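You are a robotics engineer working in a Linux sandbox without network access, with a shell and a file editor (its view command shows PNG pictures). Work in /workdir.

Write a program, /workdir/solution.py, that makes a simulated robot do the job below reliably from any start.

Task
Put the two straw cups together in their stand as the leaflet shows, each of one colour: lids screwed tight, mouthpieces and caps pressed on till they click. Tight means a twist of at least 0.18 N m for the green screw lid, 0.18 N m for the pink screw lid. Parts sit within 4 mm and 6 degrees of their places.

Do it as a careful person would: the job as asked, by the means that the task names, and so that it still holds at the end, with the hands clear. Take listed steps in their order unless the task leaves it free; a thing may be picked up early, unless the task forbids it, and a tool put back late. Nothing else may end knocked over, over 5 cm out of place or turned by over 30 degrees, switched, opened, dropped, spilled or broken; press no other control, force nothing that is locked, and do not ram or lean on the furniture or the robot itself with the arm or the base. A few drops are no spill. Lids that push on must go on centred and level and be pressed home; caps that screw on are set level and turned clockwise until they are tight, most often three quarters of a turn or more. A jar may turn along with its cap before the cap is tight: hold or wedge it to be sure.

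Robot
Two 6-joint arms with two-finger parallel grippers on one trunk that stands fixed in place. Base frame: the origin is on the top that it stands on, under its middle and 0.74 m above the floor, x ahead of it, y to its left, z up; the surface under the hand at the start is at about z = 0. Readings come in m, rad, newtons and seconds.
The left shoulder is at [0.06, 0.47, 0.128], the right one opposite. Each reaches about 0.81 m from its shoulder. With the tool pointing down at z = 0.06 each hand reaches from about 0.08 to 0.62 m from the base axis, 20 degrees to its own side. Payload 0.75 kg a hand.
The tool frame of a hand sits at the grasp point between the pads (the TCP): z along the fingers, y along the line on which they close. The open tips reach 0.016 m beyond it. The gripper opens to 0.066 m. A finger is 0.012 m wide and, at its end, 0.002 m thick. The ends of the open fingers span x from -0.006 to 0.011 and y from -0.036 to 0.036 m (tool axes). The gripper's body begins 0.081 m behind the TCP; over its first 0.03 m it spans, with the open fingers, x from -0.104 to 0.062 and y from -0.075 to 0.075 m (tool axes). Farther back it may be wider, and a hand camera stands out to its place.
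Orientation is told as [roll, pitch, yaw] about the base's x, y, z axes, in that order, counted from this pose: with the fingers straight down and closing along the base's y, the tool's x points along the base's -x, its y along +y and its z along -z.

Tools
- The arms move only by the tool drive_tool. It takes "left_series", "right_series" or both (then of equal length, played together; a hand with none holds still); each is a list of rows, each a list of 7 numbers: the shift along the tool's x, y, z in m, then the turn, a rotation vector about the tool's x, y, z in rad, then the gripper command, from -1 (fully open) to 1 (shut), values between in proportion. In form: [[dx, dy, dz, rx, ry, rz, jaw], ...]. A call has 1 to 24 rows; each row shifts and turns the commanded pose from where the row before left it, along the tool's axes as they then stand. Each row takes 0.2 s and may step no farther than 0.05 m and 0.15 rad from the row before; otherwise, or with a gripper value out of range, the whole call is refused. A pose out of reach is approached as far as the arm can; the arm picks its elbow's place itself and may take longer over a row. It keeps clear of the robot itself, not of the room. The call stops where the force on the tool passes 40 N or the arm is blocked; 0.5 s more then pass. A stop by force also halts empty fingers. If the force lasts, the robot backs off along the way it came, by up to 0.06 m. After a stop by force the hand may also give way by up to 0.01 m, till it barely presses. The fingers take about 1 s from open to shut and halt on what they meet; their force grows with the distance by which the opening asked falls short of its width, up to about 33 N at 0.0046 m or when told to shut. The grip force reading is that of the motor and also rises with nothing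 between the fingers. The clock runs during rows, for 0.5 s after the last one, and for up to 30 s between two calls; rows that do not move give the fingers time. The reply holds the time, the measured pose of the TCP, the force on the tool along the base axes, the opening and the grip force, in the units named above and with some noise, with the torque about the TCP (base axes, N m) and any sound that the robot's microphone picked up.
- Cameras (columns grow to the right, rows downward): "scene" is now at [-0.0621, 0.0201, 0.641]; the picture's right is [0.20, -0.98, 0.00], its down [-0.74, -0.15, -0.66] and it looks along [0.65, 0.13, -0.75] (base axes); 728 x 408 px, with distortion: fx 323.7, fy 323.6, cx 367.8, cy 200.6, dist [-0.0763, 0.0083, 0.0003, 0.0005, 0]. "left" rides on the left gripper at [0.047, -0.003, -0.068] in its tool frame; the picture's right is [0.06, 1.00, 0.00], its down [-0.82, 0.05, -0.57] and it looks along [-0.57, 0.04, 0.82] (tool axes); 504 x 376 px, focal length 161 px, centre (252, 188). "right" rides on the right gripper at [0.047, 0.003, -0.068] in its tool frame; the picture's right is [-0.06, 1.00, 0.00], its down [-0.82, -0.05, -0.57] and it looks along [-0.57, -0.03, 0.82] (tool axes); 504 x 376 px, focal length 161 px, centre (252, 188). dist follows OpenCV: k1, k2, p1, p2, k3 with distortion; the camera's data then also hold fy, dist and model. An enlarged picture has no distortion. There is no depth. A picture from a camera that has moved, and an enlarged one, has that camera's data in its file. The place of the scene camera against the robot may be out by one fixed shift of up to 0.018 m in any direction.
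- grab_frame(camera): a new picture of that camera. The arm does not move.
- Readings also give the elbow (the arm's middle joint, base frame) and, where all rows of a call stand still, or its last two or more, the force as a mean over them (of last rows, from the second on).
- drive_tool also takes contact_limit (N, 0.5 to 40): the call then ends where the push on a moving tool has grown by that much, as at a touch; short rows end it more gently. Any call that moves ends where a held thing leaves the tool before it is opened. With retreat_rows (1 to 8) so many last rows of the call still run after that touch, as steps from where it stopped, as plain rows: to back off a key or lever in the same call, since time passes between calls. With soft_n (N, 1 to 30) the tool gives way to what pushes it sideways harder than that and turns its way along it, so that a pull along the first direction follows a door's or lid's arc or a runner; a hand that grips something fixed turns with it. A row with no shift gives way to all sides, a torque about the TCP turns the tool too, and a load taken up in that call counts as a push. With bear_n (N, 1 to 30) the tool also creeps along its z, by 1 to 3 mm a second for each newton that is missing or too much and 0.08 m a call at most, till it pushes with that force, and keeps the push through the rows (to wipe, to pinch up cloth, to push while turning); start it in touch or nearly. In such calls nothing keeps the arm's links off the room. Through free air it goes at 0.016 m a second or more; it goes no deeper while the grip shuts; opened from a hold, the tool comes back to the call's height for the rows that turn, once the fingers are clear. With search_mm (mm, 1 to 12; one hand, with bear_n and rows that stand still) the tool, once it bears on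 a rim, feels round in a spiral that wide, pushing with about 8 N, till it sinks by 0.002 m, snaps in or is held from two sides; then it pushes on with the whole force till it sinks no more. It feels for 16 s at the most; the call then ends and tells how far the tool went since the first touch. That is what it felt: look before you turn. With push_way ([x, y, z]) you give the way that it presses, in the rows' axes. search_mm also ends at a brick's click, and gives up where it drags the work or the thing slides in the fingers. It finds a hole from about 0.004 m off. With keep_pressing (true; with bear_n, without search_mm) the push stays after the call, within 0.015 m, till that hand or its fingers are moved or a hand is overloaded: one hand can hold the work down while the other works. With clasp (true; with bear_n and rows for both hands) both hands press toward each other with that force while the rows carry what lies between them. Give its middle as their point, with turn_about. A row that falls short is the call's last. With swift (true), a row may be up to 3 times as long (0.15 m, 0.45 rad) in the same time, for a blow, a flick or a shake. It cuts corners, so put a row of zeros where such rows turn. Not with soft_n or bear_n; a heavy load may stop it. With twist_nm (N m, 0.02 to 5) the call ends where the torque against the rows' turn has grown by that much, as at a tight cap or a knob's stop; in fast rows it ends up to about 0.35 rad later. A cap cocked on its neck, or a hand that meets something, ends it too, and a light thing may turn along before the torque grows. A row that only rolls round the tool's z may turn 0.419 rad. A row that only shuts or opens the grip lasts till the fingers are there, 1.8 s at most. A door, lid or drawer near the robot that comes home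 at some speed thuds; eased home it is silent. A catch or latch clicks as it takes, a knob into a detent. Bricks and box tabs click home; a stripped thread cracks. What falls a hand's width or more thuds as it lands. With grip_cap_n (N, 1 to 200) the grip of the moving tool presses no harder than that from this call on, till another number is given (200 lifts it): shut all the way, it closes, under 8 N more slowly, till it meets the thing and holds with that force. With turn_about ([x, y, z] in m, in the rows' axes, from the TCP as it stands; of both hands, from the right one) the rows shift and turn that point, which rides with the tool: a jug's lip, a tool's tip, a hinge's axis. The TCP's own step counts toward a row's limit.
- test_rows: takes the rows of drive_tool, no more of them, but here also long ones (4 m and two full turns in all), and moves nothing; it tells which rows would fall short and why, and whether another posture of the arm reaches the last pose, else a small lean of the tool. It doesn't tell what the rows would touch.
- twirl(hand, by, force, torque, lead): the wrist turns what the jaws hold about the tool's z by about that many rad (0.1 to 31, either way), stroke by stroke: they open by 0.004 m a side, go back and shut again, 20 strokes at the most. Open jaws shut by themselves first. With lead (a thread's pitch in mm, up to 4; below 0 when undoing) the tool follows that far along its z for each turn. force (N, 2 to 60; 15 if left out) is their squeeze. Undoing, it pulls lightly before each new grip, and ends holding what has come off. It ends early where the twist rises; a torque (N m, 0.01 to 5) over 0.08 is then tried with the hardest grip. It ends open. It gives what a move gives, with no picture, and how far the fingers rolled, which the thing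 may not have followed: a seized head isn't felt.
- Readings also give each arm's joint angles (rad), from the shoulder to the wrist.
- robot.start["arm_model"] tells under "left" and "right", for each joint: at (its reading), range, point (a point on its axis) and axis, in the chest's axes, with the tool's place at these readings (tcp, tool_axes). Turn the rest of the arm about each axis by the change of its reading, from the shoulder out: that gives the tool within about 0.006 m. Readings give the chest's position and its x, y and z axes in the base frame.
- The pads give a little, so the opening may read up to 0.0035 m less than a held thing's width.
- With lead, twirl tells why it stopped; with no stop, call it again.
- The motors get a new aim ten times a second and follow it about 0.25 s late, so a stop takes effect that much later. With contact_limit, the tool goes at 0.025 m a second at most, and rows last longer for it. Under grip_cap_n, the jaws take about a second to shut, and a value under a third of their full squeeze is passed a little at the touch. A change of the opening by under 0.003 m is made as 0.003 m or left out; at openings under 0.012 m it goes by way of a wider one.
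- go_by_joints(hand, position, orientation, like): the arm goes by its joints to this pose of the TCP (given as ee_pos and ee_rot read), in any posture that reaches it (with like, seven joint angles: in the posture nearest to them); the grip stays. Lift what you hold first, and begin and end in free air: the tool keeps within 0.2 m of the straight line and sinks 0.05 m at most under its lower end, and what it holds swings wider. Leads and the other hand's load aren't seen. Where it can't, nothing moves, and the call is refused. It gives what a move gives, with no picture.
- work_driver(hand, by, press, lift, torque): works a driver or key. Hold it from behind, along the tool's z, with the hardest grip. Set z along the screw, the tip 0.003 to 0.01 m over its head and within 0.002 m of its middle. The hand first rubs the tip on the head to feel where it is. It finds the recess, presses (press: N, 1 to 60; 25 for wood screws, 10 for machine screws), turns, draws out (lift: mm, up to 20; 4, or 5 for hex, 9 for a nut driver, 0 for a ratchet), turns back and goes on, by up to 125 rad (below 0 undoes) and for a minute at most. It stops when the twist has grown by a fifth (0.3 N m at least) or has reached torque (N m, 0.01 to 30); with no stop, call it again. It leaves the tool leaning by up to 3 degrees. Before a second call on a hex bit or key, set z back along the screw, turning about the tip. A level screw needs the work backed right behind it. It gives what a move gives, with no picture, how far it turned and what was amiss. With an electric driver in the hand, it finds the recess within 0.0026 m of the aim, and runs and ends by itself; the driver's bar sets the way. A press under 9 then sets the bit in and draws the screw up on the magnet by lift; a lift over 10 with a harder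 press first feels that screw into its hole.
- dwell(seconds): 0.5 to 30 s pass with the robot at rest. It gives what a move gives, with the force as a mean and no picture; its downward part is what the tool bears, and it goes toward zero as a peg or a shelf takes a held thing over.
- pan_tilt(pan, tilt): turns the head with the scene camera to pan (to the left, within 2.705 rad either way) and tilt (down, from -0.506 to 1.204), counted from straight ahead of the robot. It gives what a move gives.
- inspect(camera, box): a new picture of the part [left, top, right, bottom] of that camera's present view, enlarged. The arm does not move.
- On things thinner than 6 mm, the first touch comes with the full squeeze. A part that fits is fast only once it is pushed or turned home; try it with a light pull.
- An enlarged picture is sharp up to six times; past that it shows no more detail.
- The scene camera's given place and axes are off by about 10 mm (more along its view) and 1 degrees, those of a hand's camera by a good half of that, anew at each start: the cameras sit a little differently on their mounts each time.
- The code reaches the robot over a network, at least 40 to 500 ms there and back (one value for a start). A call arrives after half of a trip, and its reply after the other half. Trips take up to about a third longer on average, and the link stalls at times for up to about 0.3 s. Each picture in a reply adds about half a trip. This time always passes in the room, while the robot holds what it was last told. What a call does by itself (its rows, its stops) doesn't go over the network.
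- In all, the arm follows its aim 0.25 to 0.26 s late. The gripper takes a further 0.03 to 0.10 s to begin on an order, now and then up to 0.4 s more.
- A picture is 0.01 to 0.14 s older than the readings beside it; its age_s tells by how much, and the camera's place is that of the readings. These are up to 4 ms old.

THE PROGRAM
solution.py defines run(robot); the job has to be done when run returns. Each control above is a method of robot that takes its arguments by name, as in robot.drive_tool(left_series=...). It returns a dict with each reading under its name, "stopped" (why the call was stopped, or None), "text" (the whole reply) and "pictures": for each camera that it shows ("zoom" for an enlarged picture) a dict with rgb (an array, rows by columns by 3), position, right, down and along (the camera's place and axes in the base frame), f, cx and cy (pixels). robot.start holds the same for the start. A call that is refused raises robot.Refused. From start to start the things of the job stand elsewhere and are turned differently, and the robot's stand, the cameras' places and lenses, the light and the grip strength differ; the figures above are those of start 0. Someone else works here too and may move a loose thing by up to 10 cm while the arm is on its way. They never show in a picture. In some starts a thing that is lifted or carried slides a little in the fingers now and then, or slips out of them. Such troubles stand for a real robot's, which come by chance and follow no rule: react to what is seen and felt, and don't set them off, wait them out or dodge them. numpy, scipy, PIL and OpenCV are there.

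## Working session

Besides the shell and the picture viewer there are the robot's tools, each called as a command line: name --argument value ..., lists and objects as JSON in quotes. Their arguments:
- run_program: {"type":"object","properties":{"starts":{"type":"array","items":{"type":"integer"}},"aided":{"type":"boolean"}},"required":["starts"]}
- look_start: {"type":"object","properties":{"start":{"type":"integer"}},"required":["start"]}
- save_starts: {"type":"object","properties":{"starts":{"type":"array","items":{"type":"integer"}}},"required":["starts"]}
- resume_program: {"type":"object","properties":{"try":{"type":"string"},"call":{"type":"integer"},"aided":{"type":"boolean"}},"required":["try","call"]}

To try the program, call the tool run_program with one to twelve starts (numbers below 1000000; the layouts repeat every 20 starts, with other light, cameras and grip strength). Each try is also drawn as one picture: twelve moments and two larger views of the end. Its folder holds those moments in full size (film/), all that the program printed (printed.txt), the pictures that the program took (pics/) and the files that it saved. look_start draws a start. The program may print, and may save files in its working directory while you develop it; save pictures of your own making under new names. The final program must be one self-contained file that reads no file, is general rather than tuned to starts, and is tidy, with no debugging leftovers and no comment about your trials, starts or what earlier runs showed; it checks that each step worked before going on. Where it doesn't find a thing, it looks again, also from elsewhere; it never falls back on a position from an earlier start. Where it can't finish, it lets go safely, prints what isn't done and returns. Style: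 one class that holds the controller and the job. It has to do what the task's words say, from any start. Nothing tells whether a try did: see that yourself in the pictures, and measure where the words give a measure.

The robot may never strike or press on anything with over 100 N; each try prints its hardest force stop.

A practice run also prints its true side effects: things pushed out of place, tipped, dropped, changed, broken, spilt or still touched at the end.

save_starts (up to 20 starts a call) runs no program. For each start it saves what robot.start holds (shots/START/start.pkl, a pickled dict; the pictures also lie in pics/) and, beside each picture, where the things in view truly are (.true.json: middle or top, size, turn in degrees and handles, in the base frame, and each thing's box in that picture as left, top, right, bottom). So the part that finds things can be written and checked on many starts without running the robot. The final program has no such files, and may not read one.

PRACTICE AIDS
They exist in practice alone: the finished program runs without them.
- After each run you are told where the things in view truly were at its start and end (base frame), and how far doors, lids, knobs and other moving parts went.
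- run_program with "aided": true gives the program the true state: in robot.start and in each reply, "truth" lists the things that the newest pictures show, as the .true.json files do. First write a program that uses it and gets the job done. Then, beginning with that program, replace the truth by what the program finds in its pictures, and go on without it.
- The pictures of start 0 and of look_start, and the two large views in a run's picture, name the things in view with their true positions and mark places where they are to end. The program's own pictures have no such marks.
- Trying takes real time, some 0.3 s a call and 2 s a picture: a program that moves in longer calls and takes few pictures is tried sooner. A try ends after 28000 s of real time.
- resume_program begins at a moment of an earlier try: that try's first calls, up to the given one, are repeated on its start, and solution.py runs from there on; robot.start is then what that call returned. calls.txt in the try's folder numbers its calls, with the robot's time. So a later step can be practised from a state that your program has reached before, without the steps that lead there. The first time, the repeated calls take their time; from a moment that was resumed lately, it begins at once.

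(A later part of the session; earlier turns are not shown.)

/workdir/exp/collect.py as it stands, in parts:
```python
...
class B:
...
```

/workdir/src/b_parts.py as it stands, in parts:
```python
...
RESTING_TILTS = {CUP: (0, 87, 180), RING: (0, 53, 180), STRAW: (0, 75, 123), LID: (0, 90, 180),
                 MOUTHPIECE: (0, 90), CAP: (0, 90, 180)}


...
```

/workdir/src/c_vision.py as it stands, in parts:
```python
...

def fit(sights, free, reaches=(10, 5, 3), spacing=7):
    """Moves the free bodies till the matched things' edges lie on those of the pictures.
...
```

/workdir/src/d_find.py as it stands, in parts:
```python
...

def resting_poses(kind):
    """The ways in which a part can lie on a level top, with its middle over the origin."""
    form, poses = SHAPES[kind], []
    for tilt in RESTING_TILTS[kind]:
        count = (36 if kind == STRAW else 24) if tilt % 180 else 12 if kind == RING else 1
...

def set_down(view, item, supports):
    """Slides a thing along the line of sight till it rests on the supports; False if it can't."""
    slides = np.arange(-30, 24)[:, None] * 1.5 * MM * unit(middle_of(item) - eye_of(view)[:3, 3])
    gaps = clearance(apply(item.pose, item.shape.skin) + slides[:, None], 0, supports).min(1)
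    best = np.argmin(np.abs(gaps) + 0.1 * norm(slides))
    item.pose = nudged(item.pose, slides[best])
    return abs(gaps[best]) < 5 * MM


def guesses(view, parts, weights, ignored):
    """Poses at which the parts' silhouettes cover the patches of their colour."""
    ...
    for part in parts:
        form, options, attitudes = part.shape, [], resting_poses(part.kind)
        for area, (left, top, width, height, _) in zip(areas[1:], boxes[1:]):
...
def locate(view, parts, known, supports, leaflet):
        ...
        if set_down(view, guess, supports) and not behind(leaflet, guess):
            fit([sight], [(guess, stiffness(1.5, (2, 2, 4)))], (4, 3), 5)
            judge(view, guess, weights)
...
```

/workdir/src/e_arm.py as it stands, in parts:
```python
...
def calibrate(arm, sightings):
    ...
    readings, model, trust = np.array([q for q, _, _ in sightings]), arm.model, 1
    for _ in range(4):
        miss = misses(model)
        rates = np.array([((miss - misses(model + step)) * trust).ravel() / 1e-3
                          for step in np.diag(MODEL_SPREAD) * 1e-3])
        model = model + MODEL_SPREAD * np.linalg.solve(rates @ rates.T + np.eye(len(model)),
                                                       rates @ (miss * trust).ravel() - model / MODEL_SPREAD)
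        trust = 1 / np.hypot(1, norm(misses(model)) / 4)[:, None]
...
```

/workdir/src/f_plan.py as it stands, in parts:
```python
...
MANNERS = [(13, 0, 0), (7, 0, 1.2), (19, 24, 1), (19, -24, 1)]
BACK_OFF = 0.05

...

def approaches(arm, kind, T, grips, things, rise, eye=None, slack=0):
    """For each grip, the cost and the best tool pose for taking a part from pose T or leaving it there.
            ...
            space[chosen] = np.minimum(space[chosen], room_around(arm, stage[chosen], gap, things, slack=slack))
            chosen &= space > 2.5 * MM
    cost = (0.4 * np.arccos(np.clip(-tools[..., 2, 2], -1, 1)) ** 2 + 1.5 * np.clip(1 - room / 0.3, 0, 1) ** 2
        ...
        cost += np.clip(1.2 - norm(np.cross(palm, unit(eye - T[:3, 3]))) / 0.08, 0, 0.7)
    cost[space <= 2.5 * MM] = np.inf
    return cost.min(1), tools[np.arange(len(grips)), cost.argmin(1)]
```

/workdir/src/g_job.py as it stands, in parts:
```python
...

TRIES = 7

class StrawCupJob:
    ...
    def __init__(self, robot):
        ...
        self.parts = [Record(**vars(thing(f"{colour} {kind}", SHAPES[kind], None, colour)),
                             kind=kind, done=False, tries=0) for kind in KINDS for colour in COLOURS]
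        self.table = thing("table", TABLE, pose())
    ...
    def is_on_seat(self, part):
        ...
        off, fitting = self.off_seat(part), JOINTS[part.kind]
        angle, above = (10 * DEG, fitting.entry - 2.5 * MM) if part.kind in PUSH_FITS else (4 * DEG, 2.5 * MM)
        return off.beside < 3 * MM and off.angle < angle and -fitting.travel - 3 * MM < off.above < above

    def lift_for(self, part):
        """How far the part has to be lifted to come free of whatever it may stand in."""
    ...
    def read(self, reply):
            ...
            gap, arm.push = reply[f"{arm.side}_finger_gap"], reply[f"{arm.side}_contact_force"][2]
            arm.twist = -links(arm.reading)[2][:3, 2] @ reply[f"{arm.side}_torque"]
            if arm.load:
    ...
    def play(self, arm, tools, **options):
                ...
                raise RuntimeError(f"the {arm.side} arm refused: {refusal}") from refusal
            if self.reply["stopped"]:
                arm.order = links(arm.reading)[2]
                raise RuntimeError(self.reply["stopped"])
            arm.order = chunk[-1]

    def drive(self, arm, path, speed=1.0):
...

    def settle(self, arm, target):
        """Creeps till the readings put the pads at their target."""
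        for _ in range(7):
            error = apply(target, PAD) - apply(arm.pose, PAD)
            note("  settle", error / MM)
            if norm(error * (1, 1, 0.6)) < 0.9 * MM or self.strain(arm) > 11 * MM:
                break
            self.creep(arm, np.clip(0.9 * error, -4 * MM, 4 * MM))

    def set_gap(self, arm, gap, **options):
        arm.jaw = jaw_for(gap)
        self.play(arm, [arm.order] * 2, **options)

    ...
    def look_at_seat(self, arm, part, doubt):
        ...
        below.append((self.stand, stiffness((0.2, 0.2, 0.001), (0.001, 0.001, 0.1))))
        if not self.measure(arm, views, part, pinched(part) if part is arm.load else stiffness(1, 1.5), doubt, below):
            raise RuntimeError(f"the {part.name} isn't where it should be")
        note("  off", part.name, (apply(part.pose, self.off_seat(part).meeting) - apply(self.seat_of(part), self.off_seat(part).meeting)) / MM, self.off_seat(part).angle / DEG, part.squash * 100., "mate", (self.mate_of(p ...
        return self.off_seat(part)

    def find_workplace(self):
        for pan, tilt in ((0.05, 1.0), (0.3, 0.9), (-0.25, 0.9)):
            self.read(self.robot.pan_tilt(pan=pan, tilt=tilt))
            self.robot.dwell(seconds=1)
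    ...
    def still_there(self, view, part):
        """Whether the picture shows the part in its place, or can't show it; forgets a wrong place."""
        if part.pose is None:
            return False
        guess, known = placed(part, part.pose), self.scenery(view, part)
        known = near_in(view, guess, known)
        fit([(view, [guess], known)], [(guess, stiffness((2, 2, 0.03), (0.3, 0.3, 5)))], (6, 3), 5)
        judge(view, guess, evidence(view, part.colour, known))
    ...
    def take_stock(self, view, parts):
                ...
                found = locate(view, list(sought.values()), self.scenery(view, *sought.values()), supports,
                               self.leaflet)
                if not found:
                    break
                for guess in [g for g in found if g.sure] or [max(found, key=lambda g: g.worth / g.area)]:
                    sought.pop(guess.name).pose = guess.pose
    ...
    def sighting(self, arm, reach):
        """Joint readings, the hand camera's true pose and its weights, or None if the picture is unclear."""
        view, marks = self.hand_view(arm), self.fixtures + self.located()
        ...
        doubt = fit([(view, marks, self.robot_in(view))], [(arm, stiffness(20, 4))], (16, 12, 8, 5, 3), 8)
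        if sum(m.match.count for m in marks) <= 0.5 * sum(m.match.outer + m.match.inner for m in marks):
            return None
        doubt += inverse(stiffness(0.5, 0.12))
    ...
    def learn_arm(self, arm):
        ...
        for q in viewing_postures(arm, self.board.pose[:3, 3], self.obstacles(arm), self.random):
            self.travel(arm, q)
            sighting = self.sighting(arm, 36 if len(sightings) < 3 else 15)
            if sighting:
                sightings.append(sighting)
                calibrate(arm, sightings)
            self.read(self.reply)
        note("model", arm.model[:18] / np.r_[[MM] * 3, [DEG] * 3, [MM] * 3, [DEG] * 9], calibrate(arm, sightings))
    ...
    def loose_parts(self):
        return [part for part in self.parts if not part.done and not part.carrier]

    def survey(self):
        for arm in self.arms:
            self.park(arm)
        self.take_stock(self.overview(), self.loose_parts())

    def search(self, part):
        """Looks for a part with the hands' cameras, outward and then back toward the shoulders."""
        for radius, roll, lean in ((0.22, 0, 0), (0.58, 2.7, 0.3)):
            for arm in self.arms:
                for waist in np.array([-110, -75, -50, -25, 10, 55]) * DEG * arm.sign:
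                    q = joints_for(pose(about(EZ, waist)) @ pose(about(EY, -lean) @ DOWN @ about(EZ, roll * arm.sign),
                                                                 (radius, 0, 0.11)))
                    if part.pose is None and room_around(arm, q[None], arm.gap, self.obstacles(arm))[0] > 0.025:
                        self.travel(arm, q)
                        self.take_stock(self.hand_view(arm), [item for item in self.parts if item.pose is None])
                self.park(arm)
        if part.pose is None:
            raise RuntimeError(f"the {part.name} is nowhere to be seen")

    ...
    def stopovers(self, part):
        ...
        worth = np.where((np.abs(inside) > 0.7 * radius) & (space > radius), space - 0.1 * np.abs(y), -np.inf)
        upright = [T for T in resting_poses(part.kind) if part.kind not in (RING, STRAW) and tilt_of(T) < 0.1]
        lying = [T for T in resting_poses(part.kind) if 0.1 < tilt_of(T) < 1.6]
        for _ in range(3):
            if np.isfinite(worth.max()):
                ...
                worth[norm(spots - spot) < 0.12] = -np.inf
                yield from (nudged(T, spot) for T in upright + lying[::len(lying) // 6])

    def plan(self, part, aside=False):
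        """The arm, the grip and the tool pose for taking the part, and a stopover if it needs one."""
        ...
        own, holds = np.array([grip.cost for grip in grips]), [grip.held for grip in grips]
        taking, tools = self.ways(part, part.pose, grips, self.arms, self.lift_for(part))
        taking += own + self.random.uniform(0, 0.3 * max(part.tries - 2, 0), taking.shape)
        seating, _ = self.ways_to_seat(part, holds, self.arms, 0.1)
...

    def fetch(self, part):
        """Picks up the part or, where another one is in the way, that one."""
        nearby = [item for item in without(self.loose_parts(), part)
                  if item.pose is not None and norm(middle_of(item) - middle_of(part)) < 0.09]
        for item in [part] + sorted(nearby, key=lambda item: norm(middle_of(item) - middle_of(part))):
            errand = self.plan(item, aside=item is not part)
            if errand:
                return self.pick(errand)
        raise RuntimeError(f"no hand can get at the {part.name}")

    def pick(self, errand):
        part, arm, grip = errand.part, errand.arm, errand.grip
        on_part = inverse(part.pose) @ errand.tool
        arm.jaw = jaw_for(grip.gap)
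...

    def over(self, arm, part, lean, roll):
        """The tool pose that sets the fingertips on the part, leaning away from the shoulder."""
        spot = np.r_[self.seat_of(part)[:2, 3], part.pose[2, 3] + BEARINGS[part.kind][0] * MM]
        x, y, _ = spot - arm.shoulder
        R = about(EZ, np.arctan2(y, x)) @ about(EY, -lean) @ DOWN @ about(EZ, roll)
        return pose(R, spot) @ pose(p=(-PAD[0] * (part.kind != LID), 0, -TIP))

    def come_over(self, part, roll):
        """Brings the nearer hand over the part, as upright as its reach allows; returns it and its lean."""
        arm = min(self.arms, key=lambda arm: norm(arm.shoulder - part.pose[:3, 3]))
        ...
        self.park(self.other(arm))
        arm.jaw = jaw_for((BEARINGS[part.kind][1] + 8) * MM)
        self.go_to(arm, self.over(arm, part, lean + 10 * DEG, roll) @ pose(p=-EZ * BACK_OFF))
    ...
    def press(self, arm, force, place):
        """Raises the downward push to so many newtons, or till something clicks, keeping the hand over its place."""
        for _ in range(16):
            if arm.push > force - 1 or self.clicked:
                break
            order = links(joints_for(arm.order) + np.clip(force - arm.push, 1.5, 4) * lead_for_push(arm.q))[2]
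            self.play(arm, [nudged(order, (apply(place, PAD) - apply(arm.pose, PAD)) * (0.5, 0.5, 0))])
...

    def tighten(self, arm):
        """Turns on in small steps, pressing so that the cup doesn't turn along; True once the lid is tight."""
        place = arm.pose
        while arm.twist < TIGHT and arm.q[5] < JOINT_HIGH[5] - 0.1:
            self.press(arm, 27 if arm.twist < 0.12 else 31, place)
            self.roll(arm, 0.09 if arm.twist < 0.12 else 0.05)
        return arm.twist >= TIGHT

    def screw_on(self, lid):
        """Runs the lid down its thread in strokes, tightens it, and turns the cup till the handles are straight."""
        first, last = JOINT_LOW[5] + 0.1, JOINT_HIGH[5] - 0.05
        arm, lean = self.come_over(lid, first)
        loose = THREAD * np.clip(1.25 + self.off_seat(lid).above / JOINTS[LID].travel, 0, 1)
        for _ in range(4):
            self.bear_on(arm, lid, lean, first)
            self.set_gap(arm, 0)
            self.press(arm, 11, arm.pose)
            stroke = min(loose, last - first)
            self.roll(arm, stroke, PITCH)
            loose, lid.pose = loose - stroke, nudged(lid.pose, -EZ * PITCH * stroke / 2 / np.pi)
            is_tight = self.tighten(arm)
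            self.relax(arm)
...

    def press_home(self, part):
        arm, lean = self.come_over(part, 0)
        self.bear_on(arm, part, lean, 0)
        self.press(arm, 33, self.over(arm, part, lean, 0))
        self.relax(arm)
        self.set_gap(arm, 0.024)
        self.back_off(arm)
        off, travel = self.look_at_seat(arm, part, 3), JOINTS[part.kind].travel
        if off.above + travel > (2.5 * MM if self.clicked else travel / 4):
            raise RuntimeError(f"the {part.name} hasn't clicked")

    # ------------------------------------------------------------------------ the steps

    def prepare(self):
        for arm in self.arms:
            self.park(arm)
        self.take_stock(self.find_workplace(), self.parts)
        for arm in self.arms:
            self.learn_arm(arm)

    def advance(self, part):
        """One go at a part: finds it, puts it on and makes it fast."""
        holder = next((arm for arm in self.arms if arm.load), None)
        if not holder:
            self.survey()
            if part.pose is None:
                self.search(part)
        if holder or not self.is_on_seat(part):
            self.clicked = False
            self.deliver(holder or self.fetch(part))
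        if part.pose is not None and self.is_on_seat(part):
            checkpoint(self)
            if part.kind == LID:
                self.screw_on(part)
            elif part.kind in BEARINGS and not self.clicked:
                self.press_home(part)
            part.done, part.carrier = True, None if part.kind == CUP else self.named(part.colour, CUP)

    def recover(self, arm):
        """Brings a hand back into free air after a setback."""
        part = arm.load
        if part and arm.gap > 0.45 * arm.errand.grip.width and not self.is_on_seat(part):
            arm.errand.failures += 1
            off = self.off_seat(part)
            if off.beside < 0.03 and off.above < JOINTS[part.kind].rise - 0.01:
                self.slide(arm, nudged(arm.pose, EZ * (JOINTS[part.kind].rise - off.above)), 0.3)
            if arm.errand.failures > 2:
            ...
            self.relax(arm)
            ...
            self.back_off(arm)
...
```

```bash
cd /workdir/tools; cat > t13.py <<'E'
from dev import *
import dev; N=[]; dev.note=lambda *a:N.append(a)
"""t13.py seed count [kinds]: plan after a random drop"""
rng=np.random.default_rng(int(sys.argv[1])); states={}
for f in sorted(glob.glob('/workdir/runs/027_start1[016]/state*.pkl')):
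    j=StrawCupJob.__new__(StrawCupJob); vars(j).update(pickle.load(open(f,'rb'))); p=j.next_part()
    if p.tries==0: states.setdefault(p.kind,[]).append(f)
def case(kind):
    j=StrawCupJob.__new__(StrawCupJob); vars(j).update(pickle.load(open(rng.choice(states[kind]),'rb'))); p=j.next_part()
    for q in j.parts: q.shape=SHAPES[q.kind]; q.misses=[]; q.seated=q.done
    j.room[1]=thing('walls',WALLS,j.board.pose)
    for a in j.arms: a.q=joints_for(pose(DOWN,(.22,0,.16))); a.base=a.stand; a.pose=a.base@links(a.q)[2]
    obs=without(j.room+j.frame+j.fixtures+j.located(),p); tilt=rng.choice(RESTING_TILTS[kind])
    def put(xy,R):
        T=pose(R,np.r_[xy-(R@p.shape.centre)[:2],-(p.shape.points@R[2]).min()+1e-4])
        if np.all(np.abs(apply(inverse(j.board.pose),np.r_[xy,0])[:2])<(.135,.36)): T[2,3]+=.009
        return T if clearance(apply(T,p.shape.skin),0,obs).min()>0 and -.03<xy[0]<j.leaflet.pose[0,3]-.01 and abs(xy[1])<.55 else None
    while True:
        xy=rng.uniform((0,-.5),(.55,.5)); R=about(EZ,rng.uniform(0,7))@about(EX,tilt*DEG)
        if put(xy,R) is not None: break
    if 80<tilt<95 and rng.random()<.5:
        for _ in range(250):
            if put(xy+R[:2,0]*MM,R) is None: break
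            xy=xy+R[:2,0]*MM
    p.pose=put(xy,R); near=min(obs,key=lambda o:clearance(apply(p.pose,p.shape.skin)+EZ*.002,0,[o],.2).min()+(o.name=='board' and apply(p.pose,p.shape.skin)[:,2].min()>.005))
    return j,p,tilt,near.name+' %d'%(clearance(apply(p.pose,p.shape.skin),0,[near],.2).min()/MM)
if __name__=='__main__':
  for kind in [KINDS[int(k)] for k in (sys.argv[3] if len(sys.argv)>3 else '012345')]:
    res={}
    for _ in range(int(sys.argv[2])):
        j,p,tilt,near=case(kind); t=time.time(); chain_=''; at=(middle_of(p)[:2]*100).round().astype(int); p.tries=1
        for hop in range(4):
            e=j.plan(p)
            if e is None: chain_+=f'X{at}{near}'; break
            if e.stopover is None: chain_+='.'; break
            p.pose=e.stopover; chain_+='s'
        res.setdefault(int(tilt),[]).append(chain_)
    print(kind,{k:' '.join(v) for k,v in sorted(res.items())},flush=True)
E
time ( (python3 t13.py 1 36 024 > /tmp/a.txt &  python3 t13.py 1 36 135 > /tmp/b.txt; wait) ); cat /tmp/a.txt /tmp/b.txt
```

```text
cup {0: '. . . . . . . . . . .', 87: '. . . . . . . . . . . . .', 180: 's. s. s. s. s. s. s. s. s. s. s. s.'}
valve straw {0: '. . . . . . . . . . . . . . .', 75: '. . . . . . . . . . .', 123: 's. . s. . s. s. s. s. s. s.'}
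mouthpiece {0: '. . . . . s. . . . . . . . . . . . .', 90: '. s. . s. . . . . . . . . . . . s. . .'}
handle ring {0: '. . . . . . . . . . . . . .', 53: '. . . . . . . . . . . .', 180: 'X[ 30 -17]ring post 27 X[ 30 -22]plate 14 X[ 3 14]green screw lid 6 X[47 38]board 25 X[44 46]board 67 X[ 40 -31]ring post 10 X[16 25]board 0 X[ 52 -48]board 78 X[  9 -11]board 33 X[ 21 -16]pink screw lid 23'}
screw lid {0: '. . . . . . . . . . . . .', 90: '. . . . . . . . . . . .', 180: 's. s. s. s. s. s. s. s. s. s. s.'}
dust cap {0: '. . . . . . . . . . . . .', 90: '. . . . . . . .', 180: 's. s. s. s. s. s. s. s. s. s. s. s. s. s. s.'}
real	0m50.662s
user	1m32.504s
sys	0m4.284s
```

```bash
cd /workdir; X='checkpoint|slid|settle|measure'; tools/n.sh 027_start10 270 367 $X | grep -v lower | cut -c1-125 | head -24;  tools/n.sh 027_start10 290 312 $X | grep lower | cut -c1-70 | awk 'NR%2'; tools/n.sh 027_start18 800 816 $X | cut -c1-110 | tail -9
```

```text
[270 o55] found green valve straw [372.19 136.38 29.1 ] 72.26 True 0.80 0.05 0.92
[270 o55] found green mouthpiece [264.57 -73.05 17.26] 87.86 True 0.87 0.03 1.00
[270 o55] found green dust cap [271.89 152.6 30.45] 89.62 True 0.92 0.02 1.00
[270 o56] plan green valve straw left 2.10 1.00 1.39 0.71 tilt 8.02 70.00 10.00 29.00 24
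[272 o57] pick moved [ 4.22 1.93 -0.25 -0.41 0.02 1.81]
[279 o57] gripped 7.80 10.00 11.60
[281 o58] in hand [ 0.91 -0.11 0.87 -0.63 1.43 0.31] 19.82
[284 o60] off green valve straw [-1.16 -0.39 98.22] 0.17 12.99 mate [ 1.21 67.25 18.12] 0.40
[287 o62] off green valve straw [-1.2 -0.03 16.07] 0.49 12.30 mate [ 1.05 67.34 18.11] 0.33
[297 o64] off green valve straw [1.03 0.27 6.81] 0.76 11.82 mate [ 0.87 67.26 18.11] 0.25
[301 o66] off green valve straw [1.54 0.04 6.45] 0.51 12.20 mate [ 0.54 67.32 18.13] 0.30
[304 o68] off green valve straw [-0.04 -0.12 7.53] 0.73 12.41 mate [ 0.64 67.48 18.14] 0.43
[315 o70] off green valve straw [ 1.47 -1.01 6.45] 0.50 12.34 mate [ 0.14 67.69 18.14] 0.28
[323 o72] off green valve straw [ 1.26 -0.54 6.13] 1.71 12.38 mate [-0.27 68.12 18.14] 0.05
[326 o74] off green valve straw [-1.18 0.7 9.65] 0.52 12.70 mate [-0.45 68.18 18.14] 0.15
[339 o76] off green valve straw [ 0.48 -0.25 6.43] 0.95 12.58 mate [-0.7 68.32 18.15] 0.15
[344 o78] off green valve straw [ 0.64 -0.19 6.76] 1.02 12.43 mate [-0.91 68.33 18.14] 0.22
[347 o80] off green valve straw [ 0.49 0.16 12.2 ] 0.37 12.72 mate [-1.06 68.28 18.15] 0.37
[363 o82] off green valve straw [ 0.23 -0.02 6.79] 1.39 12.51 mate [-1.17 68.39 18.16] 0.44
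[367 o84] off green valve straw [ 0.84 -0.05 6.69] 1.57 12.49 mate [-1.35 68.47 18.16] 0.59
[367 o84] TROUBLE the green valve straw doesn't go on
[290 o62] lower [-0.19 -0.35 -1.26] 2.80 (-6.20 3.60 2.50)
[292 o62] lower [-0.73 -0.08 -1.19] 6.30 (-3.00 1.80 4.10)
[294 o62] lower [-0.87 0.37 -1. ] 9.70 (0.80 1.10 5.00)
[297 o64] lower [-1.03 -0.27 -6.81] 11.40 (2.40 -0.10 7.60)
[299 o64] lower [-0.73 0.42 -6.68] 13.60 (3.30 0.40 9.50)
[305 o68] lower [ 0.23 0.13 -1.83] -5.71 (9.50 -5.50 -1.00)
[307 o68] lower [ 0.84 -0.27 -1.14] -2.81 (2.50 -0.70 -1.50)
[309 o68] lower [ 0.65 -0.11 -1.22] 0.89 (-2.40 2.90 -0.40)
[311 o68] lower [ 0.24 0.26 -1.23] 4.49 (-5.80 4.70 0.40)
[803 o176] off pink mouthpiece [-0.09 0.3 0.4 ] 2.02 0.00 mate [ -2.38 -68.25 31.25] 0.06
[806 o178] off pink mouthpiece [-0.05 0.22 0.43] 1.84 0.00 mate [ -2.38 -68.25 31.26] 0.14
[810 o178] press [-0.28 -0.47 2.06] (2.90 4.40 5.70) 10.90
[811 o178] HEARD snap
[811 o178] press [0.38 0.51 4.37] (4.60 5.60 8.50) 10.90
[816 o180] off pink mouthpiece [ 0.12 0.1 -2.24] 0.81 0.00 mate [ -2.37 -68.35 31.27] 0.14
[816 o180] TROUBLE the pink mouthpiece hasn't clicked
```

```bash
cd /workdir; python3 - <<'E'
import sys; sys.path.insert(0,'tools')
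from ed import *
sub("TRIES = 7","TRIES = 12")
sub("kind=kind, done=False, tries=0) for kind in KINDS for colour in COLOURS]",
"""kind=kind, seated=False, done=False, tries=0, misses=[], ghosts=[])
                      for kind in KINDS for colour in COLOURS]""")
sub("""                 MOUTHPIECE: (0, 90), CAP: (0, 90, 180)}""","""                 MOUTHPIECE: (0, 90), CAP: (0, 90, 180)}
STOPOVER_TILTS = {CUP: (0, 87), RING: (53, 90), STRAW: (75,), LID: (0, 90), MOUTHPIECE: (0, 90), CAP: (0, 90)}""")
sub("def resting_poses(kind):","def resting_poses(kind, tilts):")
sub("    for tilt in RESTING_TILTS[kind]:","    for tilt in tilts:")
sub("part.shape, [], resting_poses(part.kind)","part.shape, [], resting_poses(part.kind, RESTING_TILTS[part.kind])")
sub("""        upright = [T for T in resting_poses(part.kind) if part.kind not in (RING, STRAW) and tilt_of(T) < 0.1]
        lying = [T for T in resting_poses(part.kind) if 0.1 < tilt_of(T) < 1.6]
""","")
sub("for T in upright + lying[::len(lying) // 6])","for T in resting_poses(part.kind, STOPOVER_TILTS[part.kind])[::4])")
put('set_down','''
def set_down(view, item, supports):
    """Slides a thing along the line of sight till it rests on the supports; False if it can't."""
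    slides = np.arange(-64, 50)[:, None] * 0.7 * MM * unit(middle_of(item) - eye_of(view)[:3, 3])
    skin = middle_of(item) + (apply(item.pose, item.shape.skin) - middle_of(item)) * (0.96, 0.96, 1)
    gaps = clearance(skin + slides[:, None], 0, supports).min(1)
    best = np.argmin(np.abs(gaps) + 0.15 * norm(slides))
    item.pose = nudged(item.pose, slides[best])
    return abs(gaps[best]) < 5 * MM
''')
sub("fit([sight], [(guess, stiffness(1.5, (2, 2, 4)))], (4, 3), 5)","fit([sight], [(guess, lying(guess, 1))], (4, 3), 5)")
sub("[(guess, stiffness((2, 2, 0.03), (0.3, 0.3, 5)))], (6, 3), 5)","[(guess, lying(guess, 0.2))], (6, 3), 5)")
sub('''def fit(sights''','''def lying(item, play):
    """Information matrix for a part at rest, whose height and tilt have little play."""
    change = np.eye(7)
    change[:3, 3:6] = np.cross(np.eye(3), item.pose[:3, 3] - middle_of(item))
    return change.T @ stiffness((2, 2, 0.15 * play), (1.2 * play, 1.2 * play, 4)) @ change


def fit(sights''')
sub("(10 * DEG, fitting.entry - 2.5 * MM)","(15 * DEG, fitting.entry - 2.5 * MM)")
sub('''    def lift_for(self''','''    def suppose_seated(self, part):
        """Has a lost part looked for on its mate first."""
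        part.pose = pose()
        part.pose, part.seated = self.seat_of(part), True

    def lift_for(self''')
sub('''            if self.reply["stopped"]:
                arm.order = links(arm.reading)[2]
                raise RuntimeError(self.reply["stopped"])
            arm.order = chunk[-1]
''','''            stopped = self.reply["stopped"]
            arm.order = links(arm.reading)[2] if stopped else chunk[-1]
            if arm.load and (arm.gap < 0.45 * arm.errand.grip.width or stopped and arm.squeeze < 2):
                self.lose(arm)
            if stopped and (arm.load or "left the tool" not in stopped):
                raise RuntimeError(stopped)

    def lose(self, arm):
        part, arm.load = arm.load, None
        part.squash, part.carrier = 0, None
        if self.off_seat(part).beside < 0.04:
            self.suppose_seated(part)
        else:
            part.pose = None
        raise RuntimeError(f"the {part.name} has slipped out")
''')
sub('''            arm.twist = -links''','''            arm.squeeze = reply[f"{arm.side}_grasp_force"]
            arm.twist = -links''')
put('    settle','''
    def settle(self, arm, target):
        """Creeps till the readings put the pads at their target, but not on into what they touch."""
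        for _ in range(7):
            error = apply(target, PAD) - apply(arm.pose, PAD)
            note("  settle", error / MM, arm.push)
            if arm.push > 9:
                error[2] = max(error[2], 0.5 * MM)
            if norm(error * (1, 1, 0.6)) < 0.9 * MM or self.strain(arm) > 11 * MM:
                break
            self.creep(arm, np.clip(error * (0.9, 0.9, 0.7), -3 * MM, 3 * MM))
''')
sub('''        if not self.measure(arm, views, part, pinched(part) if part is arm.load else stiffness(1, 1.5), doubt, below):
            raise RuntimeError(f"the {part.name} isn't where it should be")
''','''        is_held = part is arm.load
        seen = self.measure(arm, views, part, pinched(part) if is_held else stiffness(1, 1.5), doubt, below)
        if not seen or part.match.count < 15:
            part.pose, part.seated = part.pose if is_held else None, False
            raise RuntimeError(f"the {part.name} isn't where it should be")
''')
sub('''tilt_of(self.mate_of(part).pose) / DEG)
        return self.off_seat(part)
''','''tilt_of(self.mate_of(part).pose) / DEG)
        part.seated = not is_held and self.is_on_seat(part)
        if not is_held and not part.seated:
            raise RuntimeError(f"the {part.name} doesn't sit right")
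        return self.off_seat(part)
''')
sub('''                               self.leaflet)
                if not found:''','''                               self.leaflet)
                found = [g for g in found
                         if g.sure or all(norm(middle_of(g) - spot) > 0.02 for spot in sought[g.name].ghosts)]
                if not found:''')
sub('''            self.travel(arm, q)
            sighting = self.sighting(arm, 36 if len(sightings) < 3 else 15)
            if sighting:
                sightings.append(sighting)
                calibrate(arm, sightings)
''','''            with suppress(RuntimeError):
                self.travel(arm, q)
                sightings.append(self.sighting(arm, 36 if len(sightings) < 3 else 15))
                calibrate(arm, sightings)
''')
sub("its weights, or None if the picture is unclear.","its weights.")
sub('''for m in marks):
            return None''','''for m in marks):
            raise RuntimeError("the picture is unclear")''')
sub("if not part.done and not part.carrier]","if not part.seated and not part.carrier]")
put('    survey','''
    def survey(self):
        """Looks at the whole top: whether the stand has shifted, and where the loose parts are."""
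        for arm in self.arms:
            self.park(arm)
        view = self.overview()
        stacked = [self.stand] + [self.named(colour, "socket") for colour in COLOURS] + [
            part for part in self.parts if part.seated]
        body = Record(pose=self.stand.pose)
        copies = [Record(**{**vars(item), "carrier": body}) for item in stacked]
        fit([(view, copies, self.scenery(view, *stacked))], [(body, stiffness((5, 5, 1e-3), (1e-3, 1e-3, 2)))],
            (22, 14, 8, 4, 3))
        note("  stand", difference(body.pose, self.stand.pose) / np.repeat([MM, DEG], 3))
        if norm(difference(body.pose, self.stand.pose) * (1, 1, 0, 0, 0, 0.07)) > 1.5 * MM:
            for item, copy in zip(stacked, copies):
                item.pose = copy.pose
        self.take_stock(view, self.loose_parts())
''')
sub('''        if part.pose is None:
            raise RuntimeError(f"the {part.name} is nowhere''','''        if part.pose is None:
            part.ghosts = []
            self.suppose_seated(part)
            raise RuntimeError(f"the {part.name} is nowhere''')
sub("def approaches(arm, kind, T, grips, things, rise, eye=None, slack=0):","def approaches(arm, kind, T, grips, things, rise, eye=None, slack=0, margin=MARGIN):")
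sub("chosen &= space > 2.5 * MM","chosen &= space > margin")
sub("cost[space <= 2.5 * MM] = np.inf","cost[~possible | (space <= margin)] = np.inf")
sub("BACK_OFF = 0.05","BACK_OFF, MARGIN = 0.05, 2.5 * MM")
sub("def plan(self, part, aside=False):","def plan(self, part, aside=False, margin=MARGIN):")
sub("""self.lift_for(part))
        taking += own + self""","""self.lift_for(part), margin=margin)
        taking += [1.5 * part.misses.count(grip.width) for grip in grips]
        taking += own + self""")
put('    fetch','''
    def fetch(self, part):
        """Picks up the part or, where another one is in the way, that one."""
        nearby = [item for item in without(self.loose_parts(), part) if item.pose is not None
                  and norm(middle_of(item) - middle_of(part)) < item.shape.radius + part.shape.radius + 0.02]
        for margin in (MARGIN, 0, -MARGIN):
            for item in [part] + sorted(nearby, key=lambda item: norm(middle_of(item) - middle_of(part))):
                errand = self.plan(item, item is not part, margin)
                if errand:
                    return self.pick(errand)
        part.pose = None
        raise RuntimeError(f"no hand can get at the {part.name}")
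''')
put('    pick','''
    def aim(self, errand):
        """Brings the open hand before the part and measures it from there; corrects the errand's tool pose."""
        part, arm, before = errand.part, errand.arm, errand.part.pose
        arm.jaw = jaw_for(errand.grip.gap)
        self.go_to(arm, errand.tool @ pose(p=-EZ * BACK_OFF))
        views = [self.close_view(None, middle_of(part), part.shape.radius + 0.03), self.hand_view(arm)]
        self.measure(arm, views, part, lying(part, 1.5), 1.5)
        tool = part.pose @ inverse(before) @ errand.tool
        moved = difference(tool, errand.tool)
        planned, room = room_around(arm, joints_for(inverse(arm.base) @ [errand.tool, tool]), errand.grip.gap,
                                    self.obstacles(arm, part))
        note("  pick moved", moved / np.repeat([MM, DEG], 3), planned / MM, room / MM)
        if not borne_out(part, 0.72, 0.2):
            part.ghosts.append(apply(before, part.shape.centre))
            part.pose = None
            self.take_stock(views[1], [part])
            raise RuntimeError(f"the {part.name} is gone")
        if norm(moved[:3]) > 9 * MM or norm(moved[3:]) > 12 * DEG or room < min(planned - 1.5 * MM, MARGIN):
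            raise RuntimeError(f"the {part.name} has moved")
        errand.tool = tool

    def pick(self, errand):
        part, arm, grip = errand.part, errand.arm, errand.grip
        self.aim(errand)
        for back, speed in ((0.02, 0.5), (0.005, 0.25)):
            target = errand.tool @ pose(p=-EZ * back)
            self.slide(arm, target, speed)
            if norm(difference(target, arm.pose)[:3]) > 9 * MM:
                part.misses.append(grip.width)
                raise RuntimeError(f"something is in the way to the {part.name}")
        self.settle(arm, nudged(errand.tool, EZ * MM))
        self.set_gap(arm, 0, grip_cap_n=JOINTS[part.kind].squeeze)
        note("  gripped", arm.gap / MM, grip.width / MM, arm.squeeze)
        part.misses.append(grip.width)
        if not 0.5 * grip.width < arm.gap < grip.width + 3 * MM:
            raise RuntimeError(f"the fingers missed the {part.name}")
        arm.load, arm.hold, arm.errand, part.carrier = part, inverse(grip.held.tool), errand, arm
        part.squash = np.clip(1 - (arm.gap + 1.3 * MM) / grip.width, 0, 14 * JOINTS[part.kind].give)
        self.slide(arm, nudged(arm.pose, EZ * self.lift_for(part)), 0.4)
        part.misses.pop()
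        return arm
''')
put('    over','''
    def over(self, arm, part, lean, roll):
        """The tool pose that sets the fingertips on the part, leaning away from the shoulder."""
        height = BEARINGS[part.kind][0] * MM if part.kind in BEARINGS else part.shape.points[:, 2].max() + 0.01
        spot = np.r_[self.seat_of(part)[:2, 3], part.pose[2, 3] + height]
        x, y, _ = spot - arm.shoulder
        R = about(EZ, np.arctan2(y, x)) @ about(EY, -lean) @ DOWN @ about(EZ, roll)
        return pose(R, spot) @ pose(p=(-PAD[0] * (part.kind != LID), 0, -TIP))
''')
sub("arm.jaw = jaw_for((BEARINGS[part.kind][1] + 8) * MM)","arm.jaw = jaw_for((BEARINGS[part.kind][1] + 8) * MM if part.kind in BEARINGS else WIDEST)")
put('    tighten','''
    def tighten(self, arm):
        """Turns on in small steps, pressing so that the cup doesn't turn along; True once the lid is tight."""
        place, force = arm.pose, 22
        for _ in range(80):
            if arm.twist >= TIGHT or arm.q[5] > JOINT_HIGH[5] - 0.1:
                break
            force = force if arm.twist < 0.12 else np.clip(force + 1, 26, 32)
            with suppress(RuntimeError):  # a stop by force only eases the push
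                self.press(arm, force, place)
                self.roll(arm, 0.08 if arm.twist < 0.12 else 0.04)
        return arm.twist >= TIGHT

    def straighten(self, arm, colour):
        """Turns the cup, which the hand holds from above, till its handles lie along the stand."""
        for _ in range(4):
            askew = self.look_at_handles(colour)
            if abs(askew) < 1.2 * DEG:
                break
            self.roll(arm, askew - np.pi * np.sign(askew) * (abs(arm.q[5] + askew) > JOINT_HIGH[5]))
''')
sub('''        for _ in range(4):
            askew = self.look_at_handles(lid.colour)
            if abs(askew) < 1.2 * DEG:
                break
            self.roll(arm, askew - np.pi * np.sign(askew) * (abs(arm.q[5] + askew) > JOINT_HIGH[5]))
''','''        self.straighten(arm, lid.colour)
''')
sub("np.clip(force - arm.push, 1.5, 4)","np.clip(0.7 * (force - arm.push), 1, 4)")
sub("""        for _ in range(16):
            if arm.push > force""","""        for _ in range(24):
            if arm.push > force""")
put('    press_home','''
    def press_home(self, part):
        arm, lean = self.come_over(part, 0)
        self.bear_on(arm, part, lean, 0)
        self.press(arm, 33, self.over(arm, part, lean, 0))
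        self.relax(arm)
        self.set_gap(arm, 0.024)
        self.back_off(arm)
        travel = JOINTS[part.kind].travel
        if self.clicked:
            part.pose = nudged(self.seat_of(part), -EZ * travel)
        if self.look_at_seat(arm, part, 3).above + travel > (3 * MM if self.clicked else travel / 4):
            self.clicked = False
            raise RuntimeError(f"the {part.name} hasn't clicked")

    def finish(self, cap):
        """Turns the finished cup back by its cap if the pressing has left its handles askew."""
        if abs(self.look_at_handles(cap.colour)) > 2.5 * DEG:
            arm, lean = self.come_over(cap, 0)
            self.set_gap(arm, 0.06)
            target = self.over(arm, cap, lean, 0) @ pose(p=EZ * 0.028)
            self.slide(arm, target, 0.3)
            self.settle(arm, target)
            self.set_gap(arm, 0, grip_cap_n=JOINTS[CAP].squeeze)
            self.straighten(arm, cap.colour)
            self.set_gap(arm, 0.06)
            self.back_off(arm)
            self.look_at_seat(arm, cap, 2)
''')
put('    advance','''
    def advance(self, part):
        """One go at a part: finds it, puts it on and makes it fast."""
        holder = next((arm for arm in self.arms if arm.load), None)
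        if holder:
            self.deliver(holder)
        elif part.seated:
            self.come_over(part, 0)
        else:
            self.clicked = False
            self.survey()
            if part.pose is None:
                self.search(part)
            self.deliver(self.fetch(part))
        if part.seated:
            checkpoint(self)
            if part.kind == LID:
                self.screw_on(part)
            elif part.kind in PUSH_FITS and not self.clicked:
                self.press_home(part)
            if part.kind == CAP:
                self.finish(part)
            part.done, part.carrier = True, None if part.kind == CUP else self.named(part.colour, CUP)
''')
put('    recover','''
    def recover(self, arm):
        """Brings a hand back into free air after a setback; a part that is on its mate stays there."""
        part = arm.load
        if part and not self.is_on_seat(part):
            arm.errand.failures += 1
            off, rise = self.off_seat(part), JOINTS[part.kind].rise
            if off.beside < 0.03 and off.above < rise - 0.01:
                self.slide(arm, nudged(arm.pose, EZ * (rise - off.above)), 0.3)
            if arm.errand.failures > 2:
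                self.put_down(arm, nudged(arm.errand.tool, EZ * 2 * MM))
        elif part or room_around(arm, arm.q[None], arm.gap, self.obstacles(arm))[0] < 0.015:
            self.relax(arm)
            self.let_go(arm, arm.gap + 0.016)
            if part:
                part.seated = True
            self.back_off(arm)
''')
put('    run','''
    def assemble(self):
        while part := self.next_part():
            checkpoint(self)
            part.tries += 1
            try:
                self.advance(part)
            except RuntimeError as setback:
                note("TROUBLE", setback)
                part.setback = setback
                for arm in self.arms:
                    with suppress(RuntimeError):
                        self.recover(arm)

    def run(self):
        try:
            self.prepare()
            self.assemble()
        except RuntimeError as setback:
            print(f"Can't begin: {setback}.")
        for arm in self.arms:
            with suppress(RuntimeError):
                if arm.load:
                    self.put_down(arm, arm.errand.tool)
                self.park(arm)
        for part in self.parts:
            if not part.done:
                print(f"Not done: the {part.name} ({part.setback}).")
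''')
sub("tries=0, misses=[], ghosts=[])","tries=0, misses=[], ghosts=[], setback=\"not begun\")")
E
./build.py; python3 tools/ed.py placed thing; cd tools; python3 t13.py 1 30 1
```

```text
1993 lines
def placed(part, T):
    return Record(**{**vars(part), "pose": T, "carrier": None, "squash": 0})

def thing(name, form, T, colour=None, carrier=None):
    return Record(name=name, shape=form, pose=T, colour=colour, carrier=carrier, squash=0)

handle ring {0: '. . . . . . . . . . . .', 53: '. . . . . . . . .', 180: 'X[ 30 -17]ring post 27 X[ 30 -22]plate 14 X[ 3 14]green screw lid 6 X[47 38]board 25 X[44 46]board 67 X[ 40 -31]ring post 10 X[16 25]board 0 X[ 52 -48]board 78 X[  9 -11]board 33'}
```

```bash
cd /workdir && ls && wc -l src/*.py
```

```text
build.py
exp
pics
runs
shots
solution.py
src
start0
tools
  203 src/a_geom.py
   84 src/b_parts.py
  328 src/c_vision.py
  219 src/d_find.py
  130 src/e_arm.py
  119 src/f_plan.py
  799 src/g_job.py
 1882 total
```

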